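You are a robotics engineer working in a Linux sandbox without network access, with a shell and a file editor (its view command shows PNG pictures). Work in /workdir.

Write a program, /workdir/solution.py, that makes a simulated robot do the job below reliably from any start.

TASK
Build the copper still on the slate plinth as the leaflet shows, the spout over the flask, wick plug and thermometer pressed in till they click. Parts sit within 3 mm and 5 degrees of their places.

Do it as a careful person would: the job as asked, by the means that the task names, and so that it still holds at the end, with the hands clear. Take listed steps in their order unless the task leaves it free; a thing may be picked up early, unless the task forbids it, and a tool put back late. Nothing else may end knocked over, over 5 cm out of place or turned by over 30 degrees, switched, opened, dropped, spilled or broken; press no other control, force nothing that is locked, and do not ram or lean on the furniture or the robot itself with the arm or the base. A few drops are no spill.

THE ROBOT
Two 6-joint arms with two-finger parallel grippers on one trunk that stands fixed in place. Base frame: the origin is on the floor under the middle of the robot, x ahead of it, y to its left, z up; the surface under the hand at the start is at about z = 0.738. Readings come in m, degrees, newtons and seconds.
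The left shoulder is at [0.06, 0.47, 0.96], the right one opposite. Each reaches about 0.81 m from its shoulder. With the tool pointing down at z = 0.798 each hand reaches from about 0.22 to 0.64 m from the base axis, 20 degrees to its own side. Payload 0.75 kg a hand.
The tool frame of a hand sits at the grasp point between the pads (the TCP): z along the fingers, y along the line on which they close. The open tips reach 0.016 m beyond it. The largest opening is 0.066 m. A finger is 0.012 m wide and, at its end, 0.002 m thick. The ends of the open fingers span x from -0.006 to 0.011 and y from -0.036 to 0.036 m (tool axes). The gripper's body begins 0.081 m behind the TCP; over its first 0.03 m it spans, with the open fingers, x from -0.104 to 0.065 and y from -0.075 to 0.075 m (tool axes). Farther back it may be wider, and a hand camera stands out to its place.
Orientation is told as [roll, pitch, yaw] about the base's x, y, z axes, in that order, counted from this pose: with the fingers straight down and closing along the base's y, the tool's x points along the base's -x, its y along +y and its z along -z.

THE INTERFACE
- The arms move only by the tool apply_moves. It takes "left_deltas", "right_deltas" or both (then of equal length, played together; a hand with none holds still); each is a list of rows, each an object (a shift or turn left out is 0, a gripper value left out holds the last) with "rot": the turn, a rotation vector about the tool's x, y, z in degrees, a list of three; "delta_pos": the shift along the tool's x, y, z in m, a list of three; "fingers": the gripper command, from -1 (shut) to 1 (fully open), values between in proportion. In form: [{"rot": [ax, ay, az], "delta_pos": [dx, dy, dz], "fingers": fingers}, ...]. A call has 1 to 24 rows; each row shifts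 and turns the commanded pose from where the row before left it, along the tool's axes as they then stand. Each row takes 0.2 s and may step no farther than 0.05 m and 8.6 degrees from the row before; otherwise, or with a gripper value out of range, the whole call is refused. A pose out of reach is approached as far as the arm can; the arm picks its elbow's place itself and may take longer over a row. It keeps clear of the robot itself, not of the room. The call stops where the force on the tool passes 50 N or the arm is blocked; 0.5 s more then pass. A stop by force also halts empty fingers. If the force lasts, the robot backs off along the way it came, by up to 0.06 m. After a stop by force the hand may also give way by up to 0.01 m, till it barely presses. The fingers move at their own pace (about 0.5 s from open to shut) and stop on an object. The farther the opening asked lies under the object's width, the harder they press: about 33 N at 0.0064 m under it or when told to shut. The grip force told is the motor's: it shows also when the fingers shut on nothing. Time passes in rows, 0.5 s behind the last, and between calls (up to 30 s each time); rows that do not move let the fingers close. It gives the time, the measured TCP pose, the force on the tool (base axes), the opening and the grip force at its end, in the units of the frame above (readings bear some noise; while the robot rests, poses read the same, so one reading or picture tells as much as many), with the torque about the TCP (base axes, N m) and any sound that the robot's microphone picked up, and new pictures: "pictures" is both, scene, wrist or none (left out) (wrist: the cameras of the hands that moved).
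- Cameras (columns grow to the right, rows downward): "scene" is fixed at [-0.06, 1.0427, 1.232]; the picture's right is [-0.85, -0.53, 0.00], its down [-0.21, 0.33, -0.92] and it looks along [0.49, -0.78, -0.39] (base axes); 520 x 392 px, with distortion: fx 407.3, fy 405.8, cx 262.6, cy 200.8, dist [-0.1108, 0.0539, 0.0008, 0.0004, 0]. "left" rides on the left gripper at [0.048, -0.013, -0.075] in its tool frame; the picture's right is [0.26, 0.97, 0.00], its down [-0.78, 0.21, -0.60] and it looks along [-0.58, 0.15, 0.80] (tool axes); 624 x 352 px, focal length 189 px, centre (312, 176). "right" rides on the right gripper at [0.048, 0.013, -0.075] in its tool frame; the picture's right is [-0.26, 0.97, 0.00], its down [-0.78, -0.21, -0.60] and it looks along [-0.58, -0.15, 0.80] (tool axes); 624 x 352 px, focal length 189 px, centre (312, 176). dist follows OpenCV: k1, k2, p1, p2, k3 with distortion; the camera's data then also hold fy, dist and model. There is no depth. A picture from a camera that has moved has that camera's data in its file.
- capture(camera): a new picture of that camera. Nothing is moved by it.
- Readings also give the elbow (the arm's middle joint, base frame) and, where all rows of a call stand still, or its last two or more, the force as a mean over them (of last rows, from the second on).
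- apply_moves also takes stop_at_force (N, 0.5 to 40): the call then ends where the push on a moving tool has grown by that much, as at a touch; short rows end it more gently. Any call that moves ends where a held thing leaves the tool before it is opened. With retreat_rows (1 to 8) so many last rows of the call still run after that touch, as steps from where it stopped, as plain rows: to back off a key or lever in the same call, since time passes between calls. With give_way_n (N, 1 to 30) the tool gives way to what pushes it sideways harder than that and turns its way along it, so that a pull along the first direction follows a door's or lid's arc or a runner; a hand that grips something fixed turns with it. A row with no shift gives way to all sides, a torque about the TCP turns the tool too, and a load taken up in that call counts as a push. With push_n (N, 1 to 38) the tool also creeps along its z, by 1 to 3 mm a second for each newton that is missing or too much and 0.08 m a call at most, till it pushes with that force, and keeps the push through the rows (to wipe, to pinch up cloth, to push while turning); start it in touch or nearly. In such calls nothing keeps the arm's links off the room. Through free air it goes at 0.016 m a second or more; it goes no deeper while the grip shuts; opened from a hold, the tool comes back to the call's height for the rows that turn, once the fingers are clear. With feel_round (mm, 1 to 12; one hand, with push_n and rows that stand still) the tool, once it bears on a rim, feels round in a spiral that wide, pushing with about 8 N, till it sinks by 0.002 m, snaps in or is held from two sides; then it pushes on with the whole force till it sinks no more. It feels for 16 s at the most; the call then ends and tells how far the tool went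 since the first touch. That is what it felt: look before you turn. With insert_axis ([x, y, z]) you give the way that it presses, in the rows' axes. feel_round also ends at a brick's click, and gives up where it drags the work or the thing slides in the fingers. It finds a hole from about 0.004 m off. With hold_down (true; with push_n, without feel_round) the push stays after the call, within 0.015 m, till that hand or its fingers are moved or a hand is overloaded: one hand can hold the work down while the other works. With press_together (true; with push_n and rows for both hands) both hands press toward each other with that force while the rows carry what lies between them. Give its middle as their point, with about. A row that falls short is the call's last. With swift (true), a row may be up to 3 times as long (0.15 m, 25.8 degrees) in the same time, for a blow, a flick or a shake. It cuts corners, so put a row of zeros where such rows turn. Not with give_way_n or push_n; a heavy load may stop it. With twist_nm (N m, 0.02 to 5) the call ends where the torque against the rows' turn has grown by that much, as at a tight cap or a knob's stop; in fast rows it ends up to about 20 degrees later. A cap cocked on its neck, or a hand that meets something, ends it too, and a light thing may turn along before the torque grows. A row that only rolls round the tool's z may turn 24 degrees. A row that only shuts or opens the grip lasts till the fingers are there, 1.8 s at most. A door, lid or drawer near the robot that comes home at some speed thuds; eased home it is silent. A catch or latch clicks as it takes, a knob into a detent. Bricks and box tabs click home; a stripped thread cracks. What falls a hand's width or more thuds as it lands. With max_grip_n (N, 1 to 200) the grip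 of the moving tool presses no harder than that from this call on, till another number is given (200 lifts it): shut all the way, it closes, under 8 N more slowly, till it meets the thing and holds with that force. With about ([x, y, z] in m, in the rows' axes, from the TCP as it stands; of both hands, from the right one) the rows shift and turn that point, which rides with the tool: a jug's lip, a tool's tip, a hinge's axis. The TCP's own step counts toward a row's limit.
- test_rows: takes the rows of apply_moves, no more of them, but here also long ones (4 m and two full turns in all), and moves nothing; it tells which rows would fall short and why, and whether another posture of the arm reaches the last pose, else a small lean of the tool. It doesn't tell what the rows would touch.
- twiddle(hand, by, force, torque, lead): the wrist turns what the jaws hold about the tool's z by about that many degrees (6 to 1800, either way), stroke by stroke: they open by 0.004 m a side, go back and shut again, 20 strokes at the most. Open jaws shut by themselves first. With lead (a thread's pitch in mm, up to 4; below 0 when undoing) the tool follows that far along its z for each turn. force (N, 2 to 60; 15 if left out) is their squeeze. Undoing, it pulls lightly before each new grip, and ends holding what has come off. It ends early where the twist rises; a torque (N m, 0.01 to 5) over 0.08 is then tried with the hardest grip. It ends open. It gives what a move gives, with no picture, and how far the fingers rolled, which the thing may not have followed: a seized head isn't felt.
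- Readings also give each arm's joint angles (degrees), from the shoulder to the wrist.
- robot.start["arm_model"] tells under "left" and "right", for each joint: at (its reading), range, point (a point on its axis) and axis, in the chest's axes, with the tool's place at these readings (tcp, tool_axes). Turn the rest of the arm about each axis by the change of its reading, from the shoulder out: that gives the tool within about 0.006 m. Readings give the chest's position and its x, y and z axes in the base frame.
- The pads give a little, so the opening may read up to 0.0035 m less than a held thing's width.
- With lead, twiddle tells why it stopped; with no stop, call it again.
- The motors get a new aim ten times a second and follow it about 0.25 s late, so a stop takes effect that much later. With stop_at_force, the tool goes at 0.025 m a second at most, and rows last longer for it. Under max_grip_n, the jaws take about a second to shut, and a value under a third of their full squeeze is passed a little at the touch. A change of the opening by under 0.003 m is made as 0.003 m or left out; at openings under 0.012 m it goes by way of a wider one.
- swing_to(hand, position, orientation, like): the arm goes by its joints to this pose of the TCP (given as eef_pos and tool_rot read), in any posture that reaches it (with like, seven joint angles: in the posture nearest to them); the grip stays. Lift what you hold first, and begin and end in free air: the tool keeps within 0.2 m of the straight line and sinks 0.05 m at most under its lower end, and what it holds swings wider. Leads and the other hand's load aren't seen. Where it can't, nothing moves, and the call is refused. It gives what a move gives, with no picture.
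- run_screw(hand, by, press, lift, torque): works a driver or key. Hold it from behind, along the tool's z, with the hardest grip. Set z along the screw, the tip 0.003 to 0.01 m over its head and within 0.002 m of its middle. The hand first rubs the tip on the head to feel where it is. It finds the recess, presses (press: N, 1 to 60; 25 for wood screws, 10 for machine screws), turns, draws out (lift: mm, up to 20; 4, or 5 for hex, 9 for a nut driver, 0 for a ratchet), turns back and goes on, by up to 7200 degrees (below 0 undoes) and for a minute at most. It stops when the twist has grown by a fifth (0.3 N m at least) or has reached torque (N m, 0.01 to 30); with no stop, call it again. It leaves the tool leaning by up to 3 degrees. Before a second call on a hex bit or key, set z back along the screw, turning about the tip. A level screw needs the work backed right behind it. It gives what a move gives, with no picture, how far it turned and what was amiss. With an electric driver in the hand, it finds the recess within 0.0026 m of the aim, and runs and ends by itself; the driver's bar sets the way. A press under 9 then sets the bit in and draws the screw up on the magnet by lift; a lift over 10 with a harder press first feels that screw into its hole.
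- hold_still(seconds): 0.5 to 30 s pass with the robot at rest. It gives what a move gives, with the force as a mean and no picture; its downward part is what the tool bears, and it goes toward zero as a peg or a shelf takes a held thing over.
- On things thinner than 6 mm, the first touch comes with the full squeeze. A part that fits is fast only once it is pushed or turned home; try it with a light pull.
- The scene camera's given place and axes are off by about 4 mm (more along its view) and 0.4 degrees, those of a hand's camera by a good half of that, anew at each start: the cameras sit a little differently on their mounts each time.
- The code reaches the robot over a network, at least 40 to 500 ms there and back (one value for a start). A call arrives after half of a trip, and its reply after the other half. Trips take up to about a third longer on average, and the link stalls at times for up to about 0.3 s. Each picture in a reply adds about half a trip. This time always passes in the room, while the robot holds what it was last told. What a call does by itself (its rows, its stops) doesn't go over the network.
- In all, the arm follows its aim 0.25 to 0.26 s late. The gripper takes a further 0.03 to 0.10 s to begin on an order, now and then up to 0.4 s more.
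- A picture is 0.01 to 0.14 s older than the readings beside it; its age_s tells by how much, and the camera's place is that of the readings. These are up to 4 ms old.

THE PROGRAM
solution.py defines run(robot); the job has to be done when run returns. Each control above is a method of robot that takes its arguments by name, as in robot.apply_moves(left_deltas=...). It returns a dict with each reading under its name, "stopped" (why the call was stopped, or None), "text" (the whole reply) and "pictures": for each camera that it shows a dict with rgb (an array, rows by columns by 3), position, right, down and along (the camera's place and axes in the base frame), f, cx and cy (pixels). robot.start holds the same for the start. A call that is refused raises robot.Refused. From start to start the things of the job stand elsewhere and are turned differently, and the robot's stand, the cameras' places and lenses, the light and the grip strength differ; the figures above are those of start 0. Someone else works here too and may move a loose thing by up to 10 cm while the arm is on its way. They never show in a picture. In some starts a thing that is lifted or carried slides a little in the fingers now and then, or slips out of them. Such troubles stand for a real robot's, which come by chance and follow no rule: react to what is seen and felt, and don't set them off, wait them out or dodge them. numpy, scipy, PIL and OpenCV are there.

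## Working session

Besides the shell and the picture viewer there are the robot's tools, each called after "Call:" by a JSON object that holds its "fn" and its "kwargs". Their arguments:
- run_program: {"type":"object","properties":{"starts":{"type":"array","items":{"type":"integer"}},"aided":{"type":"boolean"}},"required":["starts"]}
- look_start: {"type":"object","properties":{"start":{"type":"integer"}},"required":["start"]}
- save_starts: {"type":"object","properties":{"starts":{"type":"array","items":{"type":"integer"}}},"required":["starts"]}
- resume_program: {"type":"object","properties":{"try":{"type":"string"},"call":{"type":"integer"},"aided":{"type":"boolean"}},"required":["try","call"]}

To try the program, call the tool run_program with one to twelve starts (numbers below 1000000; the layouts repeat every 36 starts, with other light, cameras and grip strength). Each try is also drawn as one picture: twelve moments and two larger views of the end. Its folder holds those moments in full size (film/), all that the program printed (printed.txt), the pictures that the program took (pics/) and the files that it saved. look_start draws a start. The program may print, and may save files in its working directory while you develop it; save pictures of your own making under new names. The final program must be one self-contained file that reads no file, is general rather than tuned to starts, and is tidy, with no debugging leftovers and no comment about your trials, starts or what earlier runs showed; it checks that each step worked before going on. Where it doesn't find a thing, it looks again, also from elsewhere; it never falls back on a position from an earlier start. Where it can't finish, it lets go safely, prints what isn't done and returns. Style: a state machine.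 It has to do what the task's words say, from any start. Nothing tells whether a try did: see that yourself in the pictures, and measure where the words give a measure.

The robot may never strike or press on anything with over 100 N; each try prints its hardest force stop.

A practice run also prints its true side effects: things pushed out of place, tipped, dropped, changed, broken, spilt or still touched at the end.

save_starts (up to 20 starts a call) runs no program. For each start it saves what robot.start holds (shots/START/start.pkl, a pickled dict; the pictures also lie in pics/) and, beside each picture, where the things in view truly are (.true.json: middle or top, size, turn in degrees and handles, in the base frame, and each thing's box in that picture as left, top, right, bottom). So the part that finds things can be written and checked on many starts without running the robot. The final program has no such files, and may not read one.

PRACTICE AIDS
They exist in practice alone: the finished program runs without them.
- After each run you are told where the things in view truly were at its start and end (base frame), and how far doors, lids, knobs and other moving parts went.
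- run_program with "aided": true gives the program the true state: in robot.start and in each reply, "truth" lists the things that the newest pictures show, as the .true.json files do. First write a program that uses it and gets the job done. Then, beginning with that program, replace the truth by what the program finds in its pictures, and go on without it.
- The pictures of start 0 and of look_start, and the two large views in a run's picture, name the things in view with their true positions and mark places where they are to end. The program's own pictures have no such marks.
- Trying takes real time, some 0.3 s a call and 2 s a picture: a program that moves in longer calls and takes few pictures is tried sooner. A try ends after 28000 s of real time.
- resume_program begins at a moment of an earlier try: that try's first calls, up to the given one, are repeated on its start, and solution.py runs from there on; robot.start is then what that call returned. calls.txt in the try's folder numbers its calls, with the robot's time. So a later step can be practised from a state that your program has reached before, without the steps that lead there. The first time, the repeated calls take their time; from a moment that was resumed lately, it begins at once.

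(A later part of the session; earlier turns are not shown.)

```bash
cd /workdir && cat src/j_job.py
```

```text
# ---------------------------------------------------------------- the job

# Where the left hand takes pictures of the table (x, y, lean); the right hand's places are their mirror images.
SURVEY = [(0.26, 0.44, 0), (0.40, 0.42, 0), (0.53, 0.40, 10), (0.53, 0.20, 15), (0.50, 0.03, 28), (0.38, 0.02, 12),
          (0.39, 0.20, 0), (0.27, 0.04, 6), (0.26, 0.17, 0), (0.26, 0.30, 0)]
PLAINEST_FIRST = ["plinth", "boiler", "cooler", "coil", "pillar", "dome", "column", "burner", "holder", "pipe", "sieve",
                  "stove", "flask", "thermometer", "wick"]
ATTEMPTS = 10       # with one part
TROUBLES = 15       # in the whole job


def next_try(misses):
    """The offset (mm) at which a part most likely goes into its seat, after it bore on the rim at the misses."""
    spots = np.stack(np.meshgrid(*[np.linspace(-4, 4, 21)] * 2), -1).reshape(-1, 2)
    chance = np.exp(-0.5 * (spots ** 2).sum(1) / 1.1 ** 2) + 0.01
    for miss in misses:
        chance *= 1 - 0.85 * np.exp(-0.5 * ((spots - miss) ** 2).sum(1) / 0.9 ** 2)
    return spots[np.argmax(np.exp(-0.5 * cdist(spots, spots) ** 2 / 0.9 ** 2) @ chance)]


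class Job:
    """The state machine. Each state is a method that gives the next one."""

    def __init__(self, robot):
        self.world = World(robot)
        self.step = self.leg = self.spin = self.lead = None
        self.views, self.inspected, self.anchored, self.surveys = [], [], [], 0
        self.eyes, self.misses = [], []
        self.attempts, self.troubles = {step.name: 0 for step in STEPS}, 0

    def run(self, state):
        while state:
            try:
                state = state()
            except Trouble as trouble:
                print("trouble:", trouble)
                state = self.recover

    @property
    def part(self):
        return self.world.things[self.step.name]

    # Getting about.

    def space(self, arm, *partner_at):
        world = self.world
        return Space(world, arm, arm.opening, world.bodies(arm.load), arm.load, [world.other(arm).angles, *partner_at])

    def go(self, arm, angles):
        arm.travel(self.space(arm).route(angles))

    def park(self, arm):
        if np.abs(arm.angles - REST).max() > 8:
            self.go(arm, REST)

    def go_to_any(self, space, choices):
        """Takes the arm to the first of the joint angles to which there is a way; False if there is none."""
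        for q in islice(choices, 12):
            try:
                route = space.route(q)
            except Trouble:
                continue
            space.arm.travel(route)
            return True
        return False

    def watch(self, space, point, slant, others):
        """Takes the arm to where its camera shows the point; False if there is no such place."""
        screens = [b for b in space.bodies if b.shape.distance(apply(inv(b.T), point[None]), 1.0)[0] > 0.035]

        def shows(eye):
            aside = unit(np.cross(UP, point - eye)) * 0.015
            return (not hidden(eye, point + np.array([-aside, 0 * aside, aside]), screens).any() and
                    (cdist(np.linspace(eye, point, 20)[:17], space.partner[:, :3]) - space.partner[:, 3]).min() > 0.004)

        return self.go_to_any(space, (q for q, eye in islice(viewpoints(space, point, slant, others), 150) if shows(eye)))

    # The states that find things.

    def begin(self):
        """Measures the cameras' mounts and takes the arms to rest."""
        for arm in self.world.arms:
            arm.grip(WIDEST)
            measured = self.world.measure_mount(arm)
            self.park(arm)
            if not measured:
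                self.world.measure_mount(arm)
        return self.survey

    def survey(self):
        """Takes pictures from all over the table; after a search in vain, with the hands turned another way."""
        world, swivel = self.world, (15, 80, -50)[self.surveys % 3]
        self.views, self.inspected, self.surveys = [], [], self.surveys + 1
        for arm, side in zip(world.arms, (1, -1)):
            self.park(world.other(arm))
            arm.grip(WIDEST)
            for x, y, lean in SURVEY:
                spot, space = np.array([x, side * y, world.floor + 0.225]), self.space(arm)
                away = heading(spot - arm.shoulder)
                T = pose(spot, rot(2, away) @ rot(1, 180 - lean) @ rot(2, away + side * swivel))
                choices = arm.solve_near(np.array([shifted(T, rise * UP) for rise in (0, 0.06, 0.12)]), REST)
                if self.go_to_any(space, (q for q in choices if np.isfinite(q).all() and space.gaps(q[None]).min() >= FAR)):
                    self.views.append(world.picture(arm))
            self.park(arm)
        return self.calibrate

    def calibrate(self):
        """Ties each arm to the plinth, which tells how far it is off its readings."""
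        world = self.world
        for arm in world.arms[::-1] * 2:
            views = [view for view in self.views if view.arm is arm]
            if arm not in self.anchored:
                arm.hue = table_hue(views, world.floor)
            for view in views:
                judge_colours(view, world.floor)
            if arm not in self.anchored and anchor(world, views):
                self.anchored.append(arm)
        return self.review if len(self.anchored) == 2 else self.survey if self.surveys < 6 else self.finish

    def review(self):
        """Forgets the things that the pictures don't show where they were."""
        for thing in self.world.review(self.views):
            thing.known = False
        return self.search

    def homes(self, thing):
        """The poses that a thing has when it sits in another, each with that other."""
        things = self.world.things
        homes = [(seat_pose(self.world, step), things[step.base]) for step in STEPS
                 if step.name == thing.name and self.attempts[step.name]]
        if thing.name == "pipe":
            homes.append((things["holder"].T @ PIPE_IN_HOLDER, things["holder"]))
        return [(T, base) for T, base in homes if base.known]

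    def was_inspected(self, body):
        return any(np.linalg.norm(body.middle - spot) < 0.025 for spot in self.inspected)

    def locate(self, finder, thing):
        """Takes in where the thing is, if the views show that for sure; else gives the finds worth a closer look."""
        world = self.world
        for T, base in self.homes(thing):
            body = thing.body.at(T)
            if support(body, nearest(self.views, body), world.bodies(thing)) > 0.33:
                world.put(thing, T, scatter(1, 0.7), base)
                return []
        rests, finds = resting_poses(thing.name), []
        for ways in (rests,) if thing.shape.radius < 0.025 else (rests[:1], rests[1:] * (self.surveys > 1 or thing.moved)):
            finds = sorted(finds + finder.finds(thing, ways), key=lambda find: -find.merit)
            for find in finds:
                close = self.was_inspected(find.body)
                if close:
                    find.body, find.support = orient(world, find.body, ways or rests[:1], nearest(self.views, find.body))
                rivals = [other.merit for other in finds if np.linalg.norm(other.body.middle - find.body.middle) > 0.02]
                plain = upright(find.body.T) and thing.name != "wick" and find.merit > 1.3 * max(rivals, default=0)
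                if (close or plain) and (find.support > 0.41 or find.merit > (0.175 if close else 0.215)):
                    world.put(thing, find.body.T, scatter(3, 0.1, 0.2, 3) if upright(find.body.T) else scatter(2, 3, 0.7, 6))
                    thing.built = False
                    return []
        return [find for find in finds if find.merit > 0.07 and not self.was_inspected(find.body)]

    def search(self):
        """Looks in the pictures for all things whose place is not known."""
        world, leads = self.world, []
        missing = [world.things[name] for name in PLAINEST_FIRST if not world.things[name].known]
        finder = Finder(world, self.views)
        for thing in missing:
            leads += self.locate(finder, thing)
        if any(thing.known for thing in missing):
            world.review(self.views)
            return self.search
        world.ground = Ground(finder)
        if leads and len(self.inspected) < 5:
            self.lead = max(leads, key=lambda find: find.merit * find.body.shape.radius ** 0.3).body
            return self.inspect
        self.views = []
        return self.choose

    def inspect(self):
        """Takes close pictures of a place where a thing may be."""
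        world, spot, eyes = self.world, self.lead.middle, []
        arm = min(world.arms, key=lambda each: np.linalg.norm(each.shoulder - spot))
        self.inspected.append(spot)
        self.park(world.other(arm))
        space = self.space(arm)
        space.floor += max(thing.shape.high[2] for thing in world.things.values() if not thing.known)
        while len(eyes) < 3 and self.watch(space, spot, 62, eyes):
            self.views.append(world.look(arm)[0])
            judge_colours(self.views[-1], world.floor)
            eyes.append(arm.camera.T[:3, 3])
        return self.search

    # The states that build.

    def choose(self):
        """Picks the next step of the leaflet and plans the part's way."""
        things, self.leg = self.world.things, None
        self.step = next((step for step in STEPS if not (things[step.name].built and things[step.name].known)), None)
        if self.step is None or self.attempts[self.step.name] >= ATTEMPTS or self.troubles >= TROUBLES:
            return self.finish
        if not (self.part.known and things["plinth"].known):
            return self.survey if self.surveys < 4 else self.finish
        self.surveys = 0
        self.attempts[self.step.name] += 1
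        self.leg = plan(self.world, self.step)
        return self.approach

    def see_part(self, arm, slack=None):
        """Looks at the part, which may have moved within the slack."""
        if not self.world.look(arm, {self.part: slack})[1].get(self.part):
            raise Trouble(f"the {self.part.name} is not where it was")

    def seated(self):
        step, T, seat = self.step, self.part.T, seat_pose(self.world, self.step)
        off = (T[:3, 3] - seat[:3, 3]) / MM
        return (math.hypot(*off[:2]) < 2.8 and abs(off[2]) < (step.depth - 1.5 if step.clicks else 2.8) and
                angle_between(T[:3, 2], UP) < 4 + 6 * step.clicks and (not step.keyed or angle_between(T[:3, 0], seat[:3, 0]) < 3.5))

    def approach(self):
        """Goes over the part and sees that it is still there."""
        world, part, arm = self.world, self.part, self.leg.arm
        self.park(world.other(arm))
        arm.grip(open_for(self.step))
        planned, self.eyes = part.body.middle, [arm]
        self.go(arm, arm.solve_near(shifted(part.T @ self.leg.grip, pick_rise(self.step) * UP), self.leg.pick))
        self.see_part(arm, scatter(8, 1, 0.3, 10))
        return self.grasp if np.linalg.norm(part.body.middle - planned) < 0.008 else self.choose

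    def grasp(self):
        """Brings the open fingers down round the part and shuts them."""
        world, step, part, arm = self.world, self.step, self.part, self.leg.arm
        pad, near = pad_point(step), (pick_rise(step) - 0.016) * UP
        arm.line(shifted(part.T @ self.leg.grip, near))
        self.see_part(arm)
        arm.settle(shifted(part.T @ self.leg.grip, near), pad, 0.8, 2.0, 1.2)
        part.moved = True
        arm.line(shifted(part.T @ self.leg.grip, 0.002 * UP), pace=0.3)
        arm.settle(part.T @ self.leg.grip, pad, 1.0, 0.9, 1.0)
        arm.grip(0.0)
        if not -5.5 < arm.opening / MM - step.width < 2.5:
            raise Trouble(f"the fingers missed the {part.name}")
        world.take(arm, part, pad)
        for each in world.arms:
            each.snaps = 0
        return self.lift

    def lift(self):
        """Lifts the part and sees how it sits in the fingers."""
        arm = self.leg.arm
        arm.line(shifted(arm.T, pick_rise(self.step) * UP))
        self.world.look(arm)
        return self.carry

    def goal(self, gap=0.0, aside=(0, 0)):
        """The tool's pose that holds the part so many mm over and beside its goal."""
        T = seat_pose(self.world, self.step) if self.leg.final else self.leg.goal
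        return shifted(T @ self.spin @ inv(self.part.local), np.r_[aside, gap] * MM)

    def carry(self):
        """Takes the part over its goal."""
        step, leg, arm = self.step, self.leg, self.leg.arm
        goal, rise = (seat_pose(self.world, step), seat_rise(step)) if leg.final else (leg.goal, pick_rise(step))
        self.spin, leg.place = plan_carry(self.world, step, arm, goal, rise)
        self.go(arm, arm.solve_near(self.goal(rise / MM), leg.place))
        self.world.look(arm)
        return self.align if leg.final else self.set_down

    def foot(self):
        """The point of the held part that has to meet its seat, in the tool frame."""
        return apply(self.part.local, [0, 0, 0.042 if self.step.name == "pipe" else 0])

    def offset(self):
        """Where the foot of the held part is, from its goal (mm)."""
        arm = self.leg.arm
        return -arm.miss(self.goal(), apply(arm.T, self.foot()))[:3] / MM

    def look_with_all(self):
        for eye in self.eyes:
            self.world.look(eye)

    def align(self):
        """Brings the part down close to its seat, with both cameras on it."""
        world, step, arm = self.world, self.step, self.leg.arm
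        helper = world.other(arm)
        rim = apply(self.goal(step.depth + 3), self.foot())
        self.eyes, self.misses = [arm], []
        helper.grip(WIDEST)
        if self.watch(self.space(helper, self.leg.place), rim, 25, [arm.camera.T[:3, 3]]):
            self.eyes.append(helper)
            world.look(helper)
        for gap in [step.depth + step.over + 9] + [step.depth + 9] * (step.over > 10):
            arm.line(self.goal(gap), pace=0.3)
            arm.settle(self.goal(gap), self.foot(), 1.2, 2.5)
            self.look_with_all()
        return self.insert

    def hover(self, gap, level, aside, across, **options):
        """Holds the part at that gap so that the shoulder alone will take it to aside at that level (all mm)."""
        arm = self.leg.arm
        slope = arm.slope(self.foot())
        arm.settle(self.goal(gap, aside + slope * (gap - level)), self.foot(), across, 1.6,
                   0.35 if self.step.name == "pipe" else 0.8, slope, **options)

    def sink_to(self, gap):
        return self.leg.arm.sink(self.foot(), (self.offset()[2] - gap) * MM)

    def insert(self):
        """Lines the part up just over its seat and takes it past the rim."""
        step, arm = self.step, self.leg.arm
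        aside = next_try(self.misses)
        arm.line(self.goal(step.depth + 7, aside + 7 * arm.slope(self.foot())), pace=0.2)
        arm.follow([arm.angles + [0, 0.3, 0, 0, 0, 0]], pace=0.2)
        self.look_with_all()
        self.hover(step.depth + 4, step.depth, aside, 0.45)
        if self.sink_to(-5 if step.clicks else step.depth - 3) and step.clicks:
            return self.press
        return self.lower if self.offset()[2] < step.depth - 3 else self.retry

    def retry(self):
        """The part bore on the rim: lifts it for a try a little to the side."""
        step = self.step
        self.misses.append(self.offset()[:2])
        self.leg.arm.line(self.goal(max(self.offset()[2], step.depth) + 9), pace=0.3)
        if len(self.misses) > 9:
            raise Trouble(f"the {step.name} does not go in")
        self.look_with_all()
        return self.insert

    def lower(self):
        """Lowers the part in its seat, using its play to keep the whole build true to the leaflet."""
        world, step, arm = self.world, self.step, self.leg.arm
        aside = (drawn_place(world, step) - seat_pose(world, step))[:2, 3] / MM
        aside *= min(1.0, 0.9 / (np.linalg.norm(aside) + 1e-9))
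        while self.offset()[2] > 7:
            gap = self.offset()[2]
            arm.line(self.goal(max(gap - 9, 3.5), aside), pace=0.15, learn=False)
            if self.offset()[2] > gap - 1.5 and self.sink_to(gap - 3):
                return self.retry
        self.hover(max(self.offset()[2], 2.5), 0, aside, 0.5, tries=5, learn=False)
        self.sink_to(-6)
        return self.release if self.offset()[2] < min(0.55 * step.depth, 5) else self.retry

    def snapped(self):
        return any(arm.snaps for arm in self.world.arms)

    def press(self):
        """Presses the held plug down till it clicks, or as far as the grip lets it go."""
        arm = self.leg.arm
        anchor, start = arm.T, self.offset()[2]
        for _ in range(16):
            arm.push(3.5, apply(arm.T, self.foot()), anchor)
            gap, force = self.offset()[2], arm.bearing()
            if force > 10 and gap > max(start - 0.8, self.step.depth - 2.5) and not self.snapped():
                return self.retry
            if self.snapped() or force > self.step.press or gap < -4:
                break
        return self.release

    def push_home(self):
        """Presses a plug that has not clicked yet from above, with the finger tips."""
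        world, step, part = self.world, self.step, self.part
        self.attempts[step.name] += 1
        arm, q = plan_push(world, step)
        R = forward(arm.shoulder, q)[:3, :3]
        tip = FINGER_TIP[0] + (FINGER_TIP[1] - FINGER_TIP[0]) * ramp(R[2, 0], 0.12, -0.12)

        def over(gap):
            return pose(apply(part.T, step.head * MM * UP) + gap * MM * UP - R @ tip, R)

        self.park(world.other(arm))
        self.go(arm, arm.solve_near(over(25), q))
        self.see_part(arm)
        arm.grip(PUSHING_OPENING)
        arm.line(over(12), pace=0.3)
        arm.settle(over(11), tip, 0.7, 2.0, 1.5)
        arm.line(over(3), pace=0.2)
        arm.settle(over(2.5), tip, 0.8, 1.5, 1.5, learn=False)
        arm.sink(tip, 0.012)
        anchor = arm.T
        for _ in range(18):
            if self.snapped() or arm.bearing() > 41 or np.linalg.norm(arm.T[:2, 3] - anchor[:2, 3]) > 0.005:
                break
            arm.push(3.5, apply(arm.T, tip), anchor)
        arm.relax()
        arm.line(over(25), pace=0.3)
        arm.grip(open_for(step))
        self.eyes = [arm]
        return self.check

    def set_down(self):
        """Puts the part on the table, to grip it anew."""
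        arm = self.leg.arm
        arm.line(self.goal(7), pace=0.3)
        self.hover(4.5, 0, np.zeros(2), 2.0)
        if not self.sink_to(-8):
            raise Trouble(f"nothing bears the {self.step.name}")
        self.eyes = [arm]
        return self.release

    def release(self):
        """Lets go and draws the fingers up."""
        world, step, part, arm = self.world, self.step, self.part, self.leg.arm
        arm.relax()
        arm.grip(open_for(step))
        world.leave(arm, world.things[step.base] if self.leg.final else world.table)
        world.loosen(part, scatter(0.8, 1.5, 2.0, 0.5))
        if self.leg.final:
            seat = seat_pose(world, step)
            upright = turn_between(part.T[:3, 2], seat[:3, 2]) @ part.T[:3, :3]
            world.tie(part, part.parent, pose(seat[:3, 3], upright), seat[:3, 3], scatter(0.8, 0.3, 0.4, 100))
        arm.line(shifted(arm.T, pick_rise(step) * UP), pace=0.3)
        return self.check

    def check(self):
        """Sees that the part sits as it should."""
        world, step, part = self.world, self.step, self.part
        looks = [world.look(eye) for eye in self.eyes]
        moved = world.stray(part, [view for view, _ in looks])
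        if moved is not None:
            world.put(part, moved, scatter(1.5, 1.5), part.parent)
            looks = [world.look(eye) for eye in self.eyes]
        if not any(seen.get(part) for _, seen in looks) and not self.snapped():
            raise Trouble(f"the {part.name} has not stayed where it was put")
        part.built = self.snapped() if step.clicks else self.seated()
        return self.push_home if not part.built and self.seated() and self.attempts[step.name] < ATTEMPTS else self.choose

    # The states after a mishap, and the last one.

    def recover(self):
        """Frees the hands, to look where things are now."""
        world, self.troubles = self.world, self.troubles + 1
        if self.leg:
            arm, part = self.leg.arm, self.part
            if arm.load and arm.opening > 1.5 * MM and self.troubles < TROUBLES + 5:
                return self.put_aside
            if arm.load:
                world.leave(arm, world.table)
            with suppress(Trouble):
                arm.grip(max(arm.opening, open_for(self.step)))
                self.park(arm)
            part.known, self.leg = False, None
        return self.survey if self.troubles < TROUBLES else self.finish

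    def put_aside(self):
        """Chooses a free spot for the held part, to begin with it afresh."""
        world, step, leg = self.world, self.step, self.leg
        for rest in (T for spot in free_spots(world, step) for T in rests(world, step, spot)):
            with suppress(Trouble):
                plan_carry(world, step, leg.arm, rest, pick_rise(step))
                leg.goal, leg.final = rest, False
                break
        self.park(world.other(leg.arm))
        return self.carry

    def finish(self):
        """Takes the hands clear and tells what is left undone."""
        for arm in self.world.arms * 2:
            with suppress(Trouble):
                self.park(arm)
        things = self.world.things
        missing = [step.name for step in STEPS if not (things[step.name].built and things[step.name].known)]
        print("Not in place: " + ", ".join(missing) if missing else "The still is built.")
        return None


def run(robot):
    job = Job(robot)
    job.run(job.survey)
```

```bash
cd /workdir && cat src/i_find.py
```

```text
# ---------------------------------------------------------------- finding things

# How far each colour in a picture (columns) speaks for each colour of a thing (rows).
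AKIN = np.array([[1, 0.3, 0, 0, 0.4, -0.3], [0, 1, 0, 0, 0.5, -0.3], [0, 0, 1, 0, 0, 0],
                 [0, 0, 0, 1, 0, 0], [0, -0.3, 0, 0.6, 0.6, -0.3]], np.float32)
CELL, CORNER, CELLS = np.array([0.004, 0.004, 0.007]), np.array([0.12, -0.7]), (200, 350, 17)


def disc(count):
    """Points of a grid, so many across, that fill the unit circle."""
    points = np.stack(np.meshgrid(*[np.linspace(-1, 1, count)] * 2), -1).reshape(-1, 2)
    return points[np.linalg.norm(points, axis=1) <= 1]


def distance_to(cells):
    return distance_transform_edt(~cells) * CELL[0] if cells.any() else np.ones(cells.shape)


def hull_of(corners):
    """The cells of the table's map within the convex hull of the given ones."""
    outline = cv2.convexHull(np.round(corners[:, 1::-1]).astype(np.int32))
    return cv2.fillConvexPoly(np.zeros(CELLS[:2], np.uint8), outline, 1) > 0


def patches(cells):
    """The label of each cell's patch, and the extents and the area of each patch (m)."""
    _, labels, stats, _ = cv2.connectedComponentsWithStats(cells.astype(np.uint8))
    return labels, stats[:, 2:] * CELL[0] ** np.array([1, 1, 2])


def tints(view):
    """Redness, blueness and lightness of each pixel."""
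    r, g, b = cv2.split(np.log(cv2.GaussianBlur(view.rgb.astype(np.float32), (0, 0), 0.7) + 8))
    return cv2.merge([r - g, b - g, (r + g + b) / 3])


def table_tints(view, floor):
    uv, seen = view.project(np.stack(np.meshgrid(np.arange(0.3, 0.66, 0.015), np.arange(-0.5, 0.5, 0.015), [floor]), -1))
    return view.look_up(tints(view), uv[seen])


def table_hue(views, floor):
    """The commonest redness and blueness where one camera's views show the table."""
    hues = np.vstack([table_tints(view, floor) for view in views])[:, :2]
    alike = cdist(hues[::8], hues) < 0.04
    return np.median(hues[alike[alike.sum(1).argmax()]], axis=0)


def judge_colours(view, floor):
    """Gives the view maps of how well its pixels suit each colour, judged against the table's."""
    table = table_tints(view, floor)
    lights = table[np.linalg.norm(table[:, :2] - view.arm.hue, axis=1) < 0.06, 2]
    tint = tints(view)
    red, blue, light = cv2.split(tint - np.r_[view.arm.hue, np.median(lights if len(lights) > 20 else tint[view.clear > 3, 2])])
    grey = ramp(red, 0.36, 0.26) * ramp(blue, 0.035, 0.1)
    suits = {BROWN: ramp(red, 0.15, 0.3) * (0.4 + 0.6 * ramp(blue + red, -0.25, 0.05)),
             BRASS: ramp(red, 0.08, 0.16) * ramp(blue + 0.8 * red, 0.25, -0.1),
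             BLACK: ramp(red, 0.4, 0.3) * ramp(light - 2 * blue, -0.4, -0.7),
             GREY: grey * ramp(light, -0.5, -0.25), WHITE: grey * ramp(light, 0.1, 0.45),
             TABLE: ramp(np.hypot(red, blue), 0.12, 0.07) * ramp(light, -1.0, -0.7) * (1 - grey ** 2)}
    view.colours = np.dstack([suits[colour] for colour in sorted(suits)]).astype(np.float16)


@lru_cache
def resting_poses(name):
    """The poses in which a thing stays put on a level top, with its weight over the origin; upright first."""
    shape, keyed = SHAPES[name], name in KEYED
    points = np.vstack([shape.points, shape.creases[:, :3]])
    if keyed:
        z, a = np.linspace(-1, 1, 2000), np.arange(2000) * 2.39996
    else:
        z, a = -np.cos(np.radians(np.arange(181))), np.zeros(181)
    downs = np.c_[np.sqrt(1 - z * z) * np.cos(a), np.sqrt(1 - z * z) * np.sin(a), z]
    lowest = np.array([(points @ down).max() for down in downs])
    height = lowest - downs @ shape.weight
    stable = height <= [height[downs @ down > (0.93 if keyed else 0.995)].min() for down in downs]
    poses = [pose(lowest[k] * UP, turn_between(downs[k], -UP)) for k in np.flatnonzero(stable | (z == -1))]
    return [shifted(T, -apply(T, shape.weight) * [1, 1, 0]) for T in poses]


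def upright(T):
    return T[2, 2] > 0.98


def spins_of(name, rest):
    """The turns about the upright in which a resting thing looks different."""
    return np.arange(0, 360, 8 if name in KEYED else 18 if abs(rest[2, 2]) < 0.98 else 360)


def onto_ground(world, spots):
    """Sets the spots on the table, or on the plinth or the holder's board where they lie over those."""
    spots[:, 2] = world.floor
    for tray in (world.things["plinth"], world.things["holder"]):
        if tray.known:
            top = tray.shape.solids[0].high
            spots[(np.abs(apply(inv(tray.T), spots)) < top + 0.002)[:, :2].all(1), 2] += top[2]
    return spots


def nearest(views, body):
    """The views that show a body best."""
    points = apply(body.T, body.shape.points[::20])
    return sorted(views, key=lambda view: np.linalg.norm(view.camera[:3, 3] - body.middle) -
                  0.5 * view.project(points)[1].mean())[:4]


def support(body, views, others):
    """How well the views bear out the edges of a body."""
    matches = [m for m in (fit(view, body, scatter(1.5, 0.7), others) for view in views) if m]
    weights = np.sqrt([m.count for m in matches])
    return weights @ [m.merit for m in matches] / (weights.sum() + 3)


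def slide(body, views, others):
    """Slides and spins a body a little, till its edges lie on those of the views."""
    shown = [(view, edges) for view in views for edges in [Edges(view, body, others, cell=1.8)] if len(edges) >= 15]
    step, pivot, spins = np.zeros(6), apply(body.T, body.shape.weight), len(spins_of(body.name, body.T))
    shift = 0.004 + 0.13 * body.shape.radius
    for reach, blur in ((1.0, 2 + (shift > 0.012)), (0.3, 1.2)) if shown else ():
        steps = step + RANDOM.uniform(-reach, reach, (int(shift * 3e4), 6)) * [shift, shift, 0, 0, 0, (spins > 1) * 5 / spins]
        step = steps[np.argmax(sum(scan(view, edges, steps, pivot, blur) for view, edges in shown))]
    return body.at(nudged(body.T, step, pivot))


def cover(body, views, others):
    """Slides a body to where it covers most pixels of its own colours and fewest of others; small patches count more.

    Gives that balance, as a share of its bounding disc, and the body."""
    shape, scores = body.shape, []
    colours, share = np.array([solid.colour for solid in shape.solids]), np.bincount(shape.colour) / len(shape.colour)
    shifts = disc(9) @ np.eye(2, 3) * (0.004 + 0.05 * shape.radius)
    for view in views:
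        eye = view.camera[:3, 3]
        rays = unit(body.middle - eye + shape.radius * disc(41) @ turn_between(UP, body.middle - eye)[:, :2].T)
        depths = shape.depths(apply(inv(body.T), eye), rays @ body.T[:3, :3])
        on = np.isfinite(depths.min(0))
        colour, points = colours[depths.argmin(0)[on]], eye + rays[on] * depths.min(0)[on, None]
        uv, seen = view.project(points + shifts[:, None])
        votes = np.minimum((view.look_up(view.colours, uv) * AKIN[colour]).sum(-1), 1) - 0.4
        scores.append((votes * seen) @ (~hidden(eye, points, others) / share[colour] ** 0.45) / len(rays))
    return np.max(scores, 1).mean() - 0.7 * np.mean(scores), body.at(shifted(body.T, shifts[np.sum(scores, 0).argmax()]))


def orient(world, body, rests, views):
    """Of all ways in which a thing may rest at the body's place the one that the views bear out best, and how well."""
    others = world.bodies(world.things[body.name])
    spot = onto_ground(world, apply(body.T, [body.shape.weight]))[0]
    ways = [cover(body.at(pose(spot, R) @ rest), views, others) for rest in rests for R in rot(2, spins_of(body.name, rest))]
    ways = [(score, slide(way, views, others)) for score, way in sorted(ways, key=lambda way: -way[0])[:5]]
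    ways = [(score, way, support(way, views, others)) for score, way in ways]
    return max(ways, key=lambda way: way[0] * 0.1 / body.shape.radius + way[2])[1:]


@dataclass
class Find:
    """A place where a thing may be."""
    contrast: float
    body: Body
    support: float

    @property
    def merit(self):
        return self.support * math.sqrt(self.contrast)


class Finder:
    """Looks for things all over the table, in a grid of the colours that several views give the room over it."""

    def __init__(self, world, views):
        self.world, self.views, self.origin = world, views, np.r_[CORNER, world.floor]
        total, self.empty = np.zeros(CELLS + (TABLE + 2,), np.float32), np.zeros(CELLS, bool)
        for view in views:
            uv = np.stack(np.meshgrid(*map(np.arange, view.size)), -1)
            weight = np.minimum(view.rays(uv.reshape(-1, 2))[:, 2], 0).reshape(uv.shape[:2]) ** 2 * (view.clear > 3)
            layers = (np.dstack([view.colours, np.ones_like(weight)]) * weight[..., None]).astype(np.float32)
            lens = np.array([[view.f, 0, view.centre[0]], [0, view.f, view.centre[1]], [0, 0, 1]]) @ inv(view.camera)[:3]
            for level in range(CELLS[2]):
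                plane = np.c_[[0, CELL[1], 0, 0], [CELL[0], 0, 0, 0], np.r_[self.origin + level * CELL * UP, 1]]
                shown = cv2.warpPerspective(layers, lens @ plane, CELLS[1::-1], flags=cv2.INTER_LINEAR | cv2.WARP_INVERSE_MAP)
                total[:, :, level] += shown
                self.empty[:, :, level] |= shown[..., TABLE] > np.maximum(0.7 * shown[..., -1], 0.12)
        total /= total[..., -1:] + 0.1
        total *= 1 - total[..., TABLE, None]
        self.colours = total
        self.bare = cv2.medianBlur(self.empty[..., 0].astype(np.uint8), 3) > 0
        labels, sizes = patches(self.bare)
        self.top = hull_of(np.vstack([np.argwhere(labels == 1 + sizes[1:, 2].argmax()), CELLS[:2]]))

    def colours_at(self, points, colours):
        cells = np.clip(np.round((points - self.origin) / CELL).astype(np.int32), 0, np.array(CELLS) - 1)
        return self.colours[cells[..., 0], cells[..., 1], cells[..., 2], colours]

    def covered(self, margin):
        """The cells of the table within the margin of a known thing."""
        hulls = [hull_of((apply(body.T, body.shape.points) - self.origin) / CELL) for body in self.world.bodies()]
        return distance_to(np.any(hulls + [self.bare & False], axis=0)) <= margin

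    def spots(self, shape):
        """Places that have some of the shape's main colour, and how well what is round them suits a loose thing."""
        colour, size, plinth = np.bincount(shape.colour).argmax(), shape.radius, self.world.things["plinth"]
        main, covered = self.colours[:, :, :5, colour].max(2), self.covered(0.008)
        wide = distance_to(distance_to(self.bare | covered) > size + 0.02) < size + 0.012
        likely = (cv2.GaussianBlur(main, (0, 0), 0.4 * size / CELL[0]) > 0.04) & ~wide & (distance_to(self.top) < 0.03)
        odds = np.ones(CELLS[:2])
        if size < 0.02:
            labels, sizes = patches(self.top & ~self.bare & ~covered)
            odds[distance_to((labels > 0) & (sizes[labels, :2].max(-1) > 3 * size + 0.04)) < 0.008] = 0.45
        if colour == GREY and size < 0.05:
            odds -= 0.8 * ramp(cv2.GaussianBlur(main * ~covered, (0, 0), 0.05 / CELL[0]), 0.12, 0.35)
        stride = 1 + (size > 0.03) + (size > 0.1)
        cells = stride * np.argwhere(likely[::stride, ::stride, None])
        spots, odds = onto_ground(self.world, self.origin + cells * CELL), odds[cells[:, 0], cells[:, 1]]
        if plinth.known:
            odds[plinth.shape.distance(apply(inv(plinth.T), spots), -1.0) < 0.005] *= 0.6
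        return spots, odds

    def guesses(self, thing, rest, count):
        """Poses like rest at which the thing's colours are on it but not round it, with that contrast."""
        shape, (spots, odds), spins = thing.shape, self.spots(thing.shape), spins_of(thing.name, rest)
        inner, outer = (apply(rest, shape.points + off * shape.normals) for off in (-1.5 * MM, 7 * MM + 0.08 * shape.radius))
        weight = (outer[:, 2] > 0) & (((shape.points - shape.middle) * shape.normals).sum(1) > 0)
        weight = weight / (np.bincount(shape.colour, weight)[shape.colour] + 1) ** 0.7
        k = np.searchsorted(np.cumsum(weight), (np.arange(64) + RANDOM.random(64)) / 64 * weight.sum())
        score = np.stack([(self.colours_at(spots[:, None] + inner[k] @ R.T, shape.colour[k]) -
                           self.colours_at(spots[:, None] + outer[k] @ R.T, shape.colour[k])).mean(1)
                          for R in rot(2, spins)], 1) * odds[:, None]
        while count and score.max(initial=0) > 0.04:
            i, j = np.unravel_index(np.argmax(score), score.shape)
            contrast, body = score[i, j], thing.body.at(pose(spots[i], rot(2, spins[j])) @ rest)
            score[np.linalg.norm(spots - spots[i], axis=1) < max(0.02, 0.5 * shape.radius)] = 0
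            if not any(overlap(body, other) for other in self.world.bodies(thing)):
                count -= 1
                yield contrast, body

    def finds(self, thing, rests):
        """The places where the thing may rest in one of these ways, the likeliest first."""
        others, finds = self.world.bodies(thing), []
        for rest in rests:
            for contrast, guess in self.guesses(thing, rest, 5):
                views = nearest(self.views, guess)
                body = slide(guess, views, others)
                finds.append(Find(contrast, body, support(body, views, others)))
        finds.sort(key=lambda find: -find.merit)
        finds = [find for i, find in enumerate(finds)
                 if all(np.linalg.norm(find.body.middle - better.body.middle) > 0.02 for better in finds[:i])][:3]
        if thing.name in KEYED:
            for find in finds:
                find.body, find.support = orient(self.world, find.body, rests, nearest(self.views, find.body))
        return sorted(finds, key=lambda find: -find.merit)


def overlap(body, other):
    if other.name not in ("plinth", "holder", "pipe") and np.linalg.norm(other.middle - body.middle) < 0.025:
        return True
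    return np.mean(other.shape.distance(apply(inv(other.T) @ body.T, body.shape.points[::5]), 3 * MM) < MM) > 0.3


def anchor(world, views):
    """Finds the plinth in the views of an arm whose errors are not known yet, and ties the arm to it."""
    plinth, tries = world.things["plinth"], []
    guesses = [plinth.body] if plinth.known else [
        guess.at(guess.T @ pose(rotation=R)) for _, guess in Finder(world, views).guesses(plinth, np.eye(4), 2)
        for R in rot(2, [0, 180])]
    for view in views:
        with world.recall(view) as arm:
            for guess in guesses:
                if view.project(apply(guess.T, guess.shape.points[::20]))[1].mean() > 0.45:
                    match = fit(view, guess, world.doubt(plinth, arm.camera, guess.middle) + scatter(12, 0.2, 1, 4))
                    tries += [(match.merit * min(match.count / 300, 1) ** 0.5, view, guess, match)] if match else []
    merit, best, guess, match = max(tries, key=lambda each: each[0], default=(0, None, None, None))
    if merit < 0.38:
        return False
    if not plinth.known:
        world.put(plinth, guess.T, scatter(40, 0.02, 0.1, 20))
    with world.recall(best) as arm:
        world.tie(plinth, arm.camera, match.body.T, guess.middle, match.covariance + scatter(3, 1))
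    world.review(sorted(views, key=lambda view: np.linalg.norm(view.q - best.q)))
    return True


class Ground:
    """Where the table is open, and how far any point is from the clutter that stands on the rest of it."""

    def __init__(self, finder):
        clear = (finder.bare | finder.covered(0.025)) & finder.top
        self.origin, self.room = finder.origin, distance_to(~clear)
        labels, sizes = patches(cv2.morphologyEx((finder.top & ~clear).astype(np.uint8), cv2.MORPH_OPEN, np.ones((4, 4), np.uint8)))
        clutter = (labels > 0) & (sizes[labels, 2] > 0.002)
        tall = distance_to(distance_to(finder.empty[..., -1] | ~clutter) > 0.04) < 0.06
        rows = np.arange(CELLS[0])[:, None]
        depth = (rows - np.maximum.accumulate(rows * ~clutter)) * CELL[0]
        self.height = clutter * np.minimum(0.03 + 1.8 * depth, np.where(tall, 0.28, 0.105))
        self.height[:, -2:] = 0.2
        self.gaps = distance_transform_edt(self.height[::2, ::2, None] <= np.arange(48) * 2 * CELL[0]) * 2 * CELL[0]

    def room_at(self, points):
        """How far the open table reaches round each point."""
        return self.room[tuple(np.clip(np.round((points - self.origin) / CELL), 0, np.array(CELLS) - 1).astype(int).T[:2])]

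    def distance(self, points):
        cells = np.round((points - self.origin) / (2 * CELL[0]))
        return self.gaps[tuple(np.clip(cells, 0, np.array(self.gaps.shape) - 1).astype(int).T)] - CELL[0]
```

```bash
cd /workdir && cat exp/devrun.py; cat t12.py; cat pall.sh ds.sh; cat t16.py; cat lay.py
```

```text
# ======================= development wrapper
import pickle, time, os, json, traceback
np.set_printoptions(precision=1, suppress=True, linewidth=170)
DEV=dict(aided=True, resume=None, stop=None)
#DEVOPTS
import builtins
_OUT=[]
def print(*a,**k):
    if not _OUT: _OUT.append(open('dev.txt','w',buffering=1))
    builtins.print(*a,file=_OUT[0],**k)
    if str(a[0]).startswith(('TROUBLE','Not in','The still','Traceback')): builtins.print(*[str(x)[-400:] for x in a])

def overlay(view, bodies, k=2):
    im=cv2.resize((255*(view.rgb[:,:,::-1]/255.)**.75).astype(np.uint8),None,fx=k,fy=k,interpolation=cv2.INTER_CUBIC)
    for b in bodies:
        e=Edges(view,b,[o for o in bodies if o is not b]); s=e.support(view)
        for (x,y),q in zip((e.uv+.5)*k-.5,s): cv2.circle(im,(int(round(x)),int(round(y))),0,(255,255,0) if q>.4 else (255,0,255),-1)
    return im[::-1,::-1].copy()

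class Logged:
    def __init__(s, robot):
        s.r=robot; s.start=robot.start; s.Refused=robot.Refused; s.log=[]; s.n=0; s.truth={}; s.fresh={}; s.pic=None; s.t=0; s.centres={}
        s.see(robot.start)
    def see(s,r):
        if r.get('truth'):
            s.fresh=true_poses(r['truth']); s.truth.update(s.fresh); s.raw=r['truth']; s.centres.update({NAME[t['name']]:t['centre'] for t in s.raw if t['name'] in NAME})
    def __getattr__(s, name):
        if name.startswith('__'): raise AttributeError(name)
        def f(**k):
            try: r=getattr(s.r,name)(**k)
            except s.Refused as e: print('  REFUSED',name,str(e)[:300]); raise
            s.n+=1; s.t=r.get('time_s',s.t)
            if name=='capture': s.see(r); s.pic=r['pictures'][k['camera']]
            if r.get('stopped') or 'out of reach' in r['text']: print('  STOPPED',s.n,r.get('stopped'),[l for l in r['text'].split('\n') if 'reach' in l])
            snd=[l for l in r['text'].split('\n') if 'sound' in l.lower() or 'heard' in l.lower() or 'click' in l.lower() or 'thud' in l.lower()]
            if snd: print('  SOUND',s.n,snd)
            s.log.append((s.n,name,k,{a:b for a,b in r.items() if a!='pictures'})); return r
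        return f

LOOKS=[]; NOTES=[]
def _note(self,thing,m): NOTES.append((thing.name,None if m is None else (round(float(m.support),2),m.count,round(m.surprise))))
World.note=_note
_look=World.look
def look(self,arm,slack=None):
    NOTES.clear(); t0=time.process_time(); view,seen=_look(self,arm,slack); R=self.robot; t1=time.process_time()
    LOOKS.append(dict(n=R.n,hand=arm.hand,pic=R.pic,camera=view.camera,clear=(view.clear>0),bodies={b.name:b.T for b in self.bodies()},truth=dict(R.fresh),raw=getattr(R,'raw',None),state=STATE[0],q=[a.q for a in self.arms],opening=[a.opening for a in self.arms],tools=[a.T for a in self.arms],mounts=[a.camera.local for a in self.arms],floor=self.table.T[2,3],step=JOB[0].step and JOB[0].step.name))
    l=LOOKS.pop(); l['clear']=cv2.imencode('.png',l['clear'].astype(np.uint8))[1]; l['pic']=dict(l['pic'],rgb=cv2.imencode('.png',l['pic']['rgb'])[1]); os.makedirs('looks',exist_ok=True); pickle.dump(l,open(f'looks/{R.n:04d}.pkl','wb'))
    j=JOB[0]; focus=[j.step.name,j.step.base] if j.step else []
    o=' '.join(f'{n[:4]}{m}' for n,m in NOTES if n in focus or (m and m[0]<.3 and m[1]>50))
    if j.step and j.step.name in R.fresh:
        ref='plinth' if STATE[0] in('approach','grasp','lift') else j.step.base
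        if ref in R.truth:
            e=(j.part.T[:3,3]-self.things[ref].T[:3,3])-(R.truth[j.step.name][:3,3]-R.truth[ref][:3,3]); o+=f' | err vs {ref[:4]} {e*1e3}'
        o+=f" tilt {angle_between(j.part.T[:3,2],UP):.1f}/{[t['tilt'] for t in R.raw if NAME.get(t['name'])==j.step.name]}"
    print(f'   look {R.n} {arm.hand[0]} {t1-t0:.1f}s',o.replace(', ',','))
    return view,seen
World.look=look
_settle=Arm.settle
def settle(self,goal,point,*a,**k):
    n=self.robot.n; r=_settle(self,goal,point,*a,**k); m=self.miss(goal,apply(self.T,point)); print(f'   settle {self.robot.n-n}x',m[:3]*1e3,np.degrees(m[3:])); return r
Arm.settle=settle
_line=Arm.line
def line(self,goal,pace=.5,learn=True):
    _line(self,goal,pace,learn)
    if not learn: m=self.miss(goal,self.T[:3,3]); print(f'   line {self.robot.n} at',JOB[0].offset(),f'behind {-m[2]*1e3:.1f}','F',self.wrench[:3])
Arm.line=line
_push=Arm.push
def push(self,force,point,anchor):
    r=_push(self,force,point,anchor); print(f'   push {self.robot.n} at',JOB[0].offset() if self.load else (self.T[:3,3]-anchor[:3,3])*1e3,f'F {self.bearing():.1f} {self.wrench[2]}'); return r
Arm.push=push
OFF=lambda a: JOB[0].offset() if a.load else (apply(a.T,[.0036,0,.016])-apply(JOB[0].part.T,[0,0,JOB[0].step.head*MM]))/MM
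_sink=Arm.sink; _command=Arm.command; TRACE=[]
def command(self,aims,pace=1.):
    r=_command(self,aims,pace)
    if TRACE: TRACE.append('%.1f,%.1f,%.1f(o%.2f F%.1f)'%(*OFF(self),self.aim[1]-self.q[1]-self.lead[0,1],self.bearing()))
    return r
Arm.command=command
def sink(self,point,drop):
    TRACE.append('%.1f,%.1f,%.1f(F%.1f)'%(*OFF(self),self.bearing()))
    try: r=_sink(self,point,drop); print(f'   sink {self.robot.n} {r}',*TRACE); return r
    finally: TRACE.clear()
Arm.sink=sink
_travel=Arm.travel
def travel(self,route):
    _travel(self,route); print(f'   travel {self.hand[0]} {len(route)} ->',np.round(self.angles),'off',self.angles-route[-1])
Arm.travel=travel
_stray=World.stray
def stray(self,thing,views):
    r=_stray(self,thing,views)
    if r is not None: print('   stray',(r[:3,3]-thing.T[:3,3])*1e3,angle_between(r[:3,2],thing.T[:3,2]))
    R=self.robot; st=JOB[0].step
    if st.name in R.fresh and st.base in R.truth: print('   true seat',(R.truth[st.name][:3,3]-R.truth[st.base][:3,3])@R.truth['plinth'][:3,:3]*1e3,'model',st.seat[:3,3]*1e3,'vs plinth',(apply(inv(R.truth['plinth']),R.truth[st.name][:3,3])-(inv(self.things['plinth'].T)@drawn_place(self,st))[:3,3])*1e3,'est',(thing.T[:3,3]-drawn_place(self,st)[:3,3])@R.truth['plinth'][:3,:3]*1e3)
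    return r
World.stray=stray
STATE=['']; JOB=[None]; GROUND=[None,None]

_picture=World.picture
def picture(self,arm):
    v=_picture(self,arm); R=self.robot; v.n=R.n
    if STATE[0]=='survey':
        os.makedirs('sv',exist_ok=True); pickle.dump(dict(n=R.n,hand=arm.hand,q=[a.q for a in self.arms],opening=[a.opening for a in self.arms],pic=dict(R.pic,rgb=cv2.imencode('.png',R.pic['rgb'])[1]),truth=getattr(R,'raw',None)),open(f'sv/{R.n:04d}.pkl','wb'))
    return v
World.picture=picture
def star(W,b):
    R=W.robot
    if b.name not in R.centres or 'plinth' not in R.truth: return ''
    d=np.linalg.norm(apply(W.things['plinth'].T@inv(R.truth['plinth']),R.centres[b.name])-b.middle)
    return f'*{d*1e3:.0f}mm' if d<.03 else ''
def told(W,f): return f'{f.contrast*100:.0f},{f.support*100:.0f}@{f.body.middle[0]*100:.0f},{f.body.middle[1]*100:.0f}t{angle_between(f.body.T[:3,2],UP):.0f}'+star(W,f.body)
FINDS=[]
_finds=Finder.finds
def finds(self,thing,rests):
    r=_finds(self,thing,rests); FINDS.extend(r); return r
Finder.finds=finds
_locate=Job.locate
def locate(self,finder,thing):
    FINDS.clear(); t0=time.process_time(); r=_locate(self,finder,thing)
    print('   find',thing.name,'YES' if thing.known else 'no',star(self.world,thing.body) if thing.known else '',*[told(self.world,f) for f in FINDS],f'{time.process_time()-t0:.0f}s'); return r
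Job.locate=locate
_review=World.review
def review(self,views):
    r=_review(self,views); print('   review',len(views),[t.name for t in r]); return r
World.review=review
def run(robot):
    R=Logged(robot)
    import sys,types; m=types.ModuleType(__name__); m.__dict__.update(globals()); sys.modules[__name__]=m
    if DEV['resume']:
        job,name,R.truth,g=pickle.load(open(DEV['resume'],'rb')); job.world.robot=R; job.world.ground=g and pickle.load(open(os.path.join(os.path.dirname(DEV['resume']),os.path.basename(g)),'rb'))
        for n,t in job.world.things.items(): t.shape=SHAPES[n]
        if job.step: job.step=[s for s in STEPS if s.name==job.step.name][0]
        for a in job.world.arms: a.robot=R
        R.n=int(DEV['resume'].split('ck_')[1].split('_')[0])
    else: job=Job(R); name='survey'
    JOB[0]=job
    os.makedirs('ck',exist_ok=True); t0=time.time()
    try:
        state=getattr(job,name)
        while state:
            name=state.__name__.replace('aided_',''); STATE[0]=name
            print(f"{name} {job.step.name if job.step else ''} call {R.n} t={R.t:.0f} real={time.time()-t0:.0f}"+(f' {job.leg.arm.hand} final={job.leg.final} cost={job.leg.cost:.1f} q={np.round(job.leg.pick)}' if name=='approach' else ''))
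            job.world.robot=None
            for a in job.world.arms: a.robot=None
            for t in job.world.things.values(): t.shape=None
            views,job.views,lead,job.lead,ground,job.world.ground=job.views,[],job.lead,None,job.world.ground,None
            if ground is not GROUND[0]: GROUND[:]=[ground,os.path.abspath(f'ck/ground_{R.n}.pkl')]; pickle.dump(ground,open(GROUND[1],'wb'))
            try: pickle.dump((job,name,R.truth,GROUND[1]),open(f'ck/ck_{R.n}_{name}.pkl','wb'))
            except Exception as e: print('no ck',e)
            job.views,job.lead,job.world.ground=views,lead,ground
            for n,t in job.world.things.items(): t.shape=SHAPES[n]
            job.world.robot=R
            for a in job.world.arms: a.robot=R
            if DEV['stop'] and job.step and (job.step.name,name)==tuple(DEV['stop']): break
            try: state=state()
            except Trouble as t: print('TROUBLE',R.n,name,t); state=job.recover
    except Exception: print(traceback.format_exc())
    finally:
        pickle.dump(R.log,open('log.pkl','wb'))
from dev import *
class R:
    def __init__(s,k): s.start=pickle.load(open(f'shots/{k}/start.pkl','rb'))
class FakeGround:
    def __init__(s,k,W):
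        s.L=layout(k); t=s.L.get('leaflet',dict(centre=[.69,.42,0],yaw=-90)); s.T=inv(pose([*t['centre'][:2],W.floor],rot(2,t['yaw']+90)))
        s.ymin=min(b.middle[1] for b in W.bodies())-.04; s.ymax=max(b.middle[1] for b in W.bodies())+.05; s.xmax=max(apply(b.T,b.shape.points)[:,0].max() for b in W.bodies())
        s.xmin=min(apply(b.T,b.shape.points)[:,0].min() for b in W.bodies())
    def distance(s,p): return box_distance(apply(s.T,p),np.array([-.1,-.24,0]),np.array([.1,.24,.28]))
    def room_at(s,p): return np.min([s.distance(p),p[:,1]-s.ymin,s.ymax-p[:,1],p[:,0]-min(s.xmin,.21),max(s.xmax,.66)-p[:,0]],axis=0)
def mk(s):
    W=World(R(s)); P=full_layout(s); W.table.local[2,3]=P['plinth'][2,3]
    for n,T in P.items(): W.put(W.things[n],T,scatter(1,1))
    W.ground=FakeGround(s,W)
    return W
if __name__=='__main__':
  for s in map(int,sys.argv[1:]):
    W=mk(s); out=[]; t0=time.time()
    for st in STEPS:
        th=W.things[st.name]; o=''
        for k in range(3):
            try: leg=plan(W,st)
            except Trouble: o+='FAIL'; break
            p=180-math.degrees(math.atan2(leg.grip[:3,:3][2,0]*-1,leg.grip[2,2])); 
            o+=f'{leg.arm.hand[0].upper()}{wrap(p):.0f}({leg.cost:.0f})'
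            W.put(th,leg.goal,scatter(1,1))
            if leg.final: break
        W.put(th,seat_pose(W,st),scatter(1,1)); out.append(f'{st.name[:4]}:{o}')
    print(s,' '.join(out),f'{time.time()-t0:.0f}s',flush=True)
#!/bin/bash
(python $1 $(seq 0 17) > o1.txt 2>&1 &  python $1 $(seq 18 35) > o2.txt 2>&1; wait); cat o1.txt o2.txt
#!/bin/bash
# short view of a dev log
grep -E "^(TROUBLE|survey|inspect|approach|retry|push_home|put_aside|Not|The|Trace)|find .* no|find (wick|ther)|SOUND|STOPPED|REFUSED|true seat" /workdir/runs/$1/dev.txt | cut -c1-${2:-170}
from t12 import *
from ck import ck,ST
def why(W,st,T,rise):
    th=W.things[st.name]; bs=W.bodies(th)+[th.body.at(T)]; o=[]
    for arm in W.arms:
        sp=Space(W,arm,open_for(st),bs); names=['floor','platf','ground']+[b.name for b in bs]; tools=T@grips(st)
        c,_=rate(sp,tools,rise)
        if np.isfinite(c).any(): o.append(arm.hand[0]+'ok'+','.join(map(str,PITCHES[np.isfinite(c).any((1,2))]))); continue
        q=arm.solve(tools); k=np.isfinite(strain(arm,q))
        if not k.any(): o.append(arm.hand[0]+('-' if not np.isfinite(q).all(-1).any() else 'strain')); continue
        g=sp.gaps(q[k]); i=g.min(1).argmax(); o.append(f'{arm.hand[0]}{k.sum()}:{names[g[i].argmin()]}{g[i].min()*1e3:.0f}')
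    return ' '.join(o)
def diag(W,st):
    return f'{st.name} PICK {why(W,st,levelled(st,W.things[st.name].T),pick_rise(st))} PLACE {why(W,st,seat_pose(W,st),seat_rise(st))[:70]}'
if __name__=='__main__':
  for a in sys.argv[1:]:
    if 'start' in a:
        J=ck(*a.split(':')); st=next(s for s in STEPS if not J.world.things[s.name].built); print(a,diag(J.world,st)); continue
    s,ns=a.split(':'); W=mk(int(s))
    for st in STEPS:
        if st.name[:4] in ns.split(','): print(s,diag(W,st))
        W.put(W.things[st.name],seat_pose(W,st),scatter(1,1))
import json,glob,numpy as np
def layout(s):
    T={}
    for f in glob.glob(f'/workdir/shots/{s}/pics/*.true.json'):
        for t in json.load(open(f))['things']: T[t['name']]=t
    return T
```

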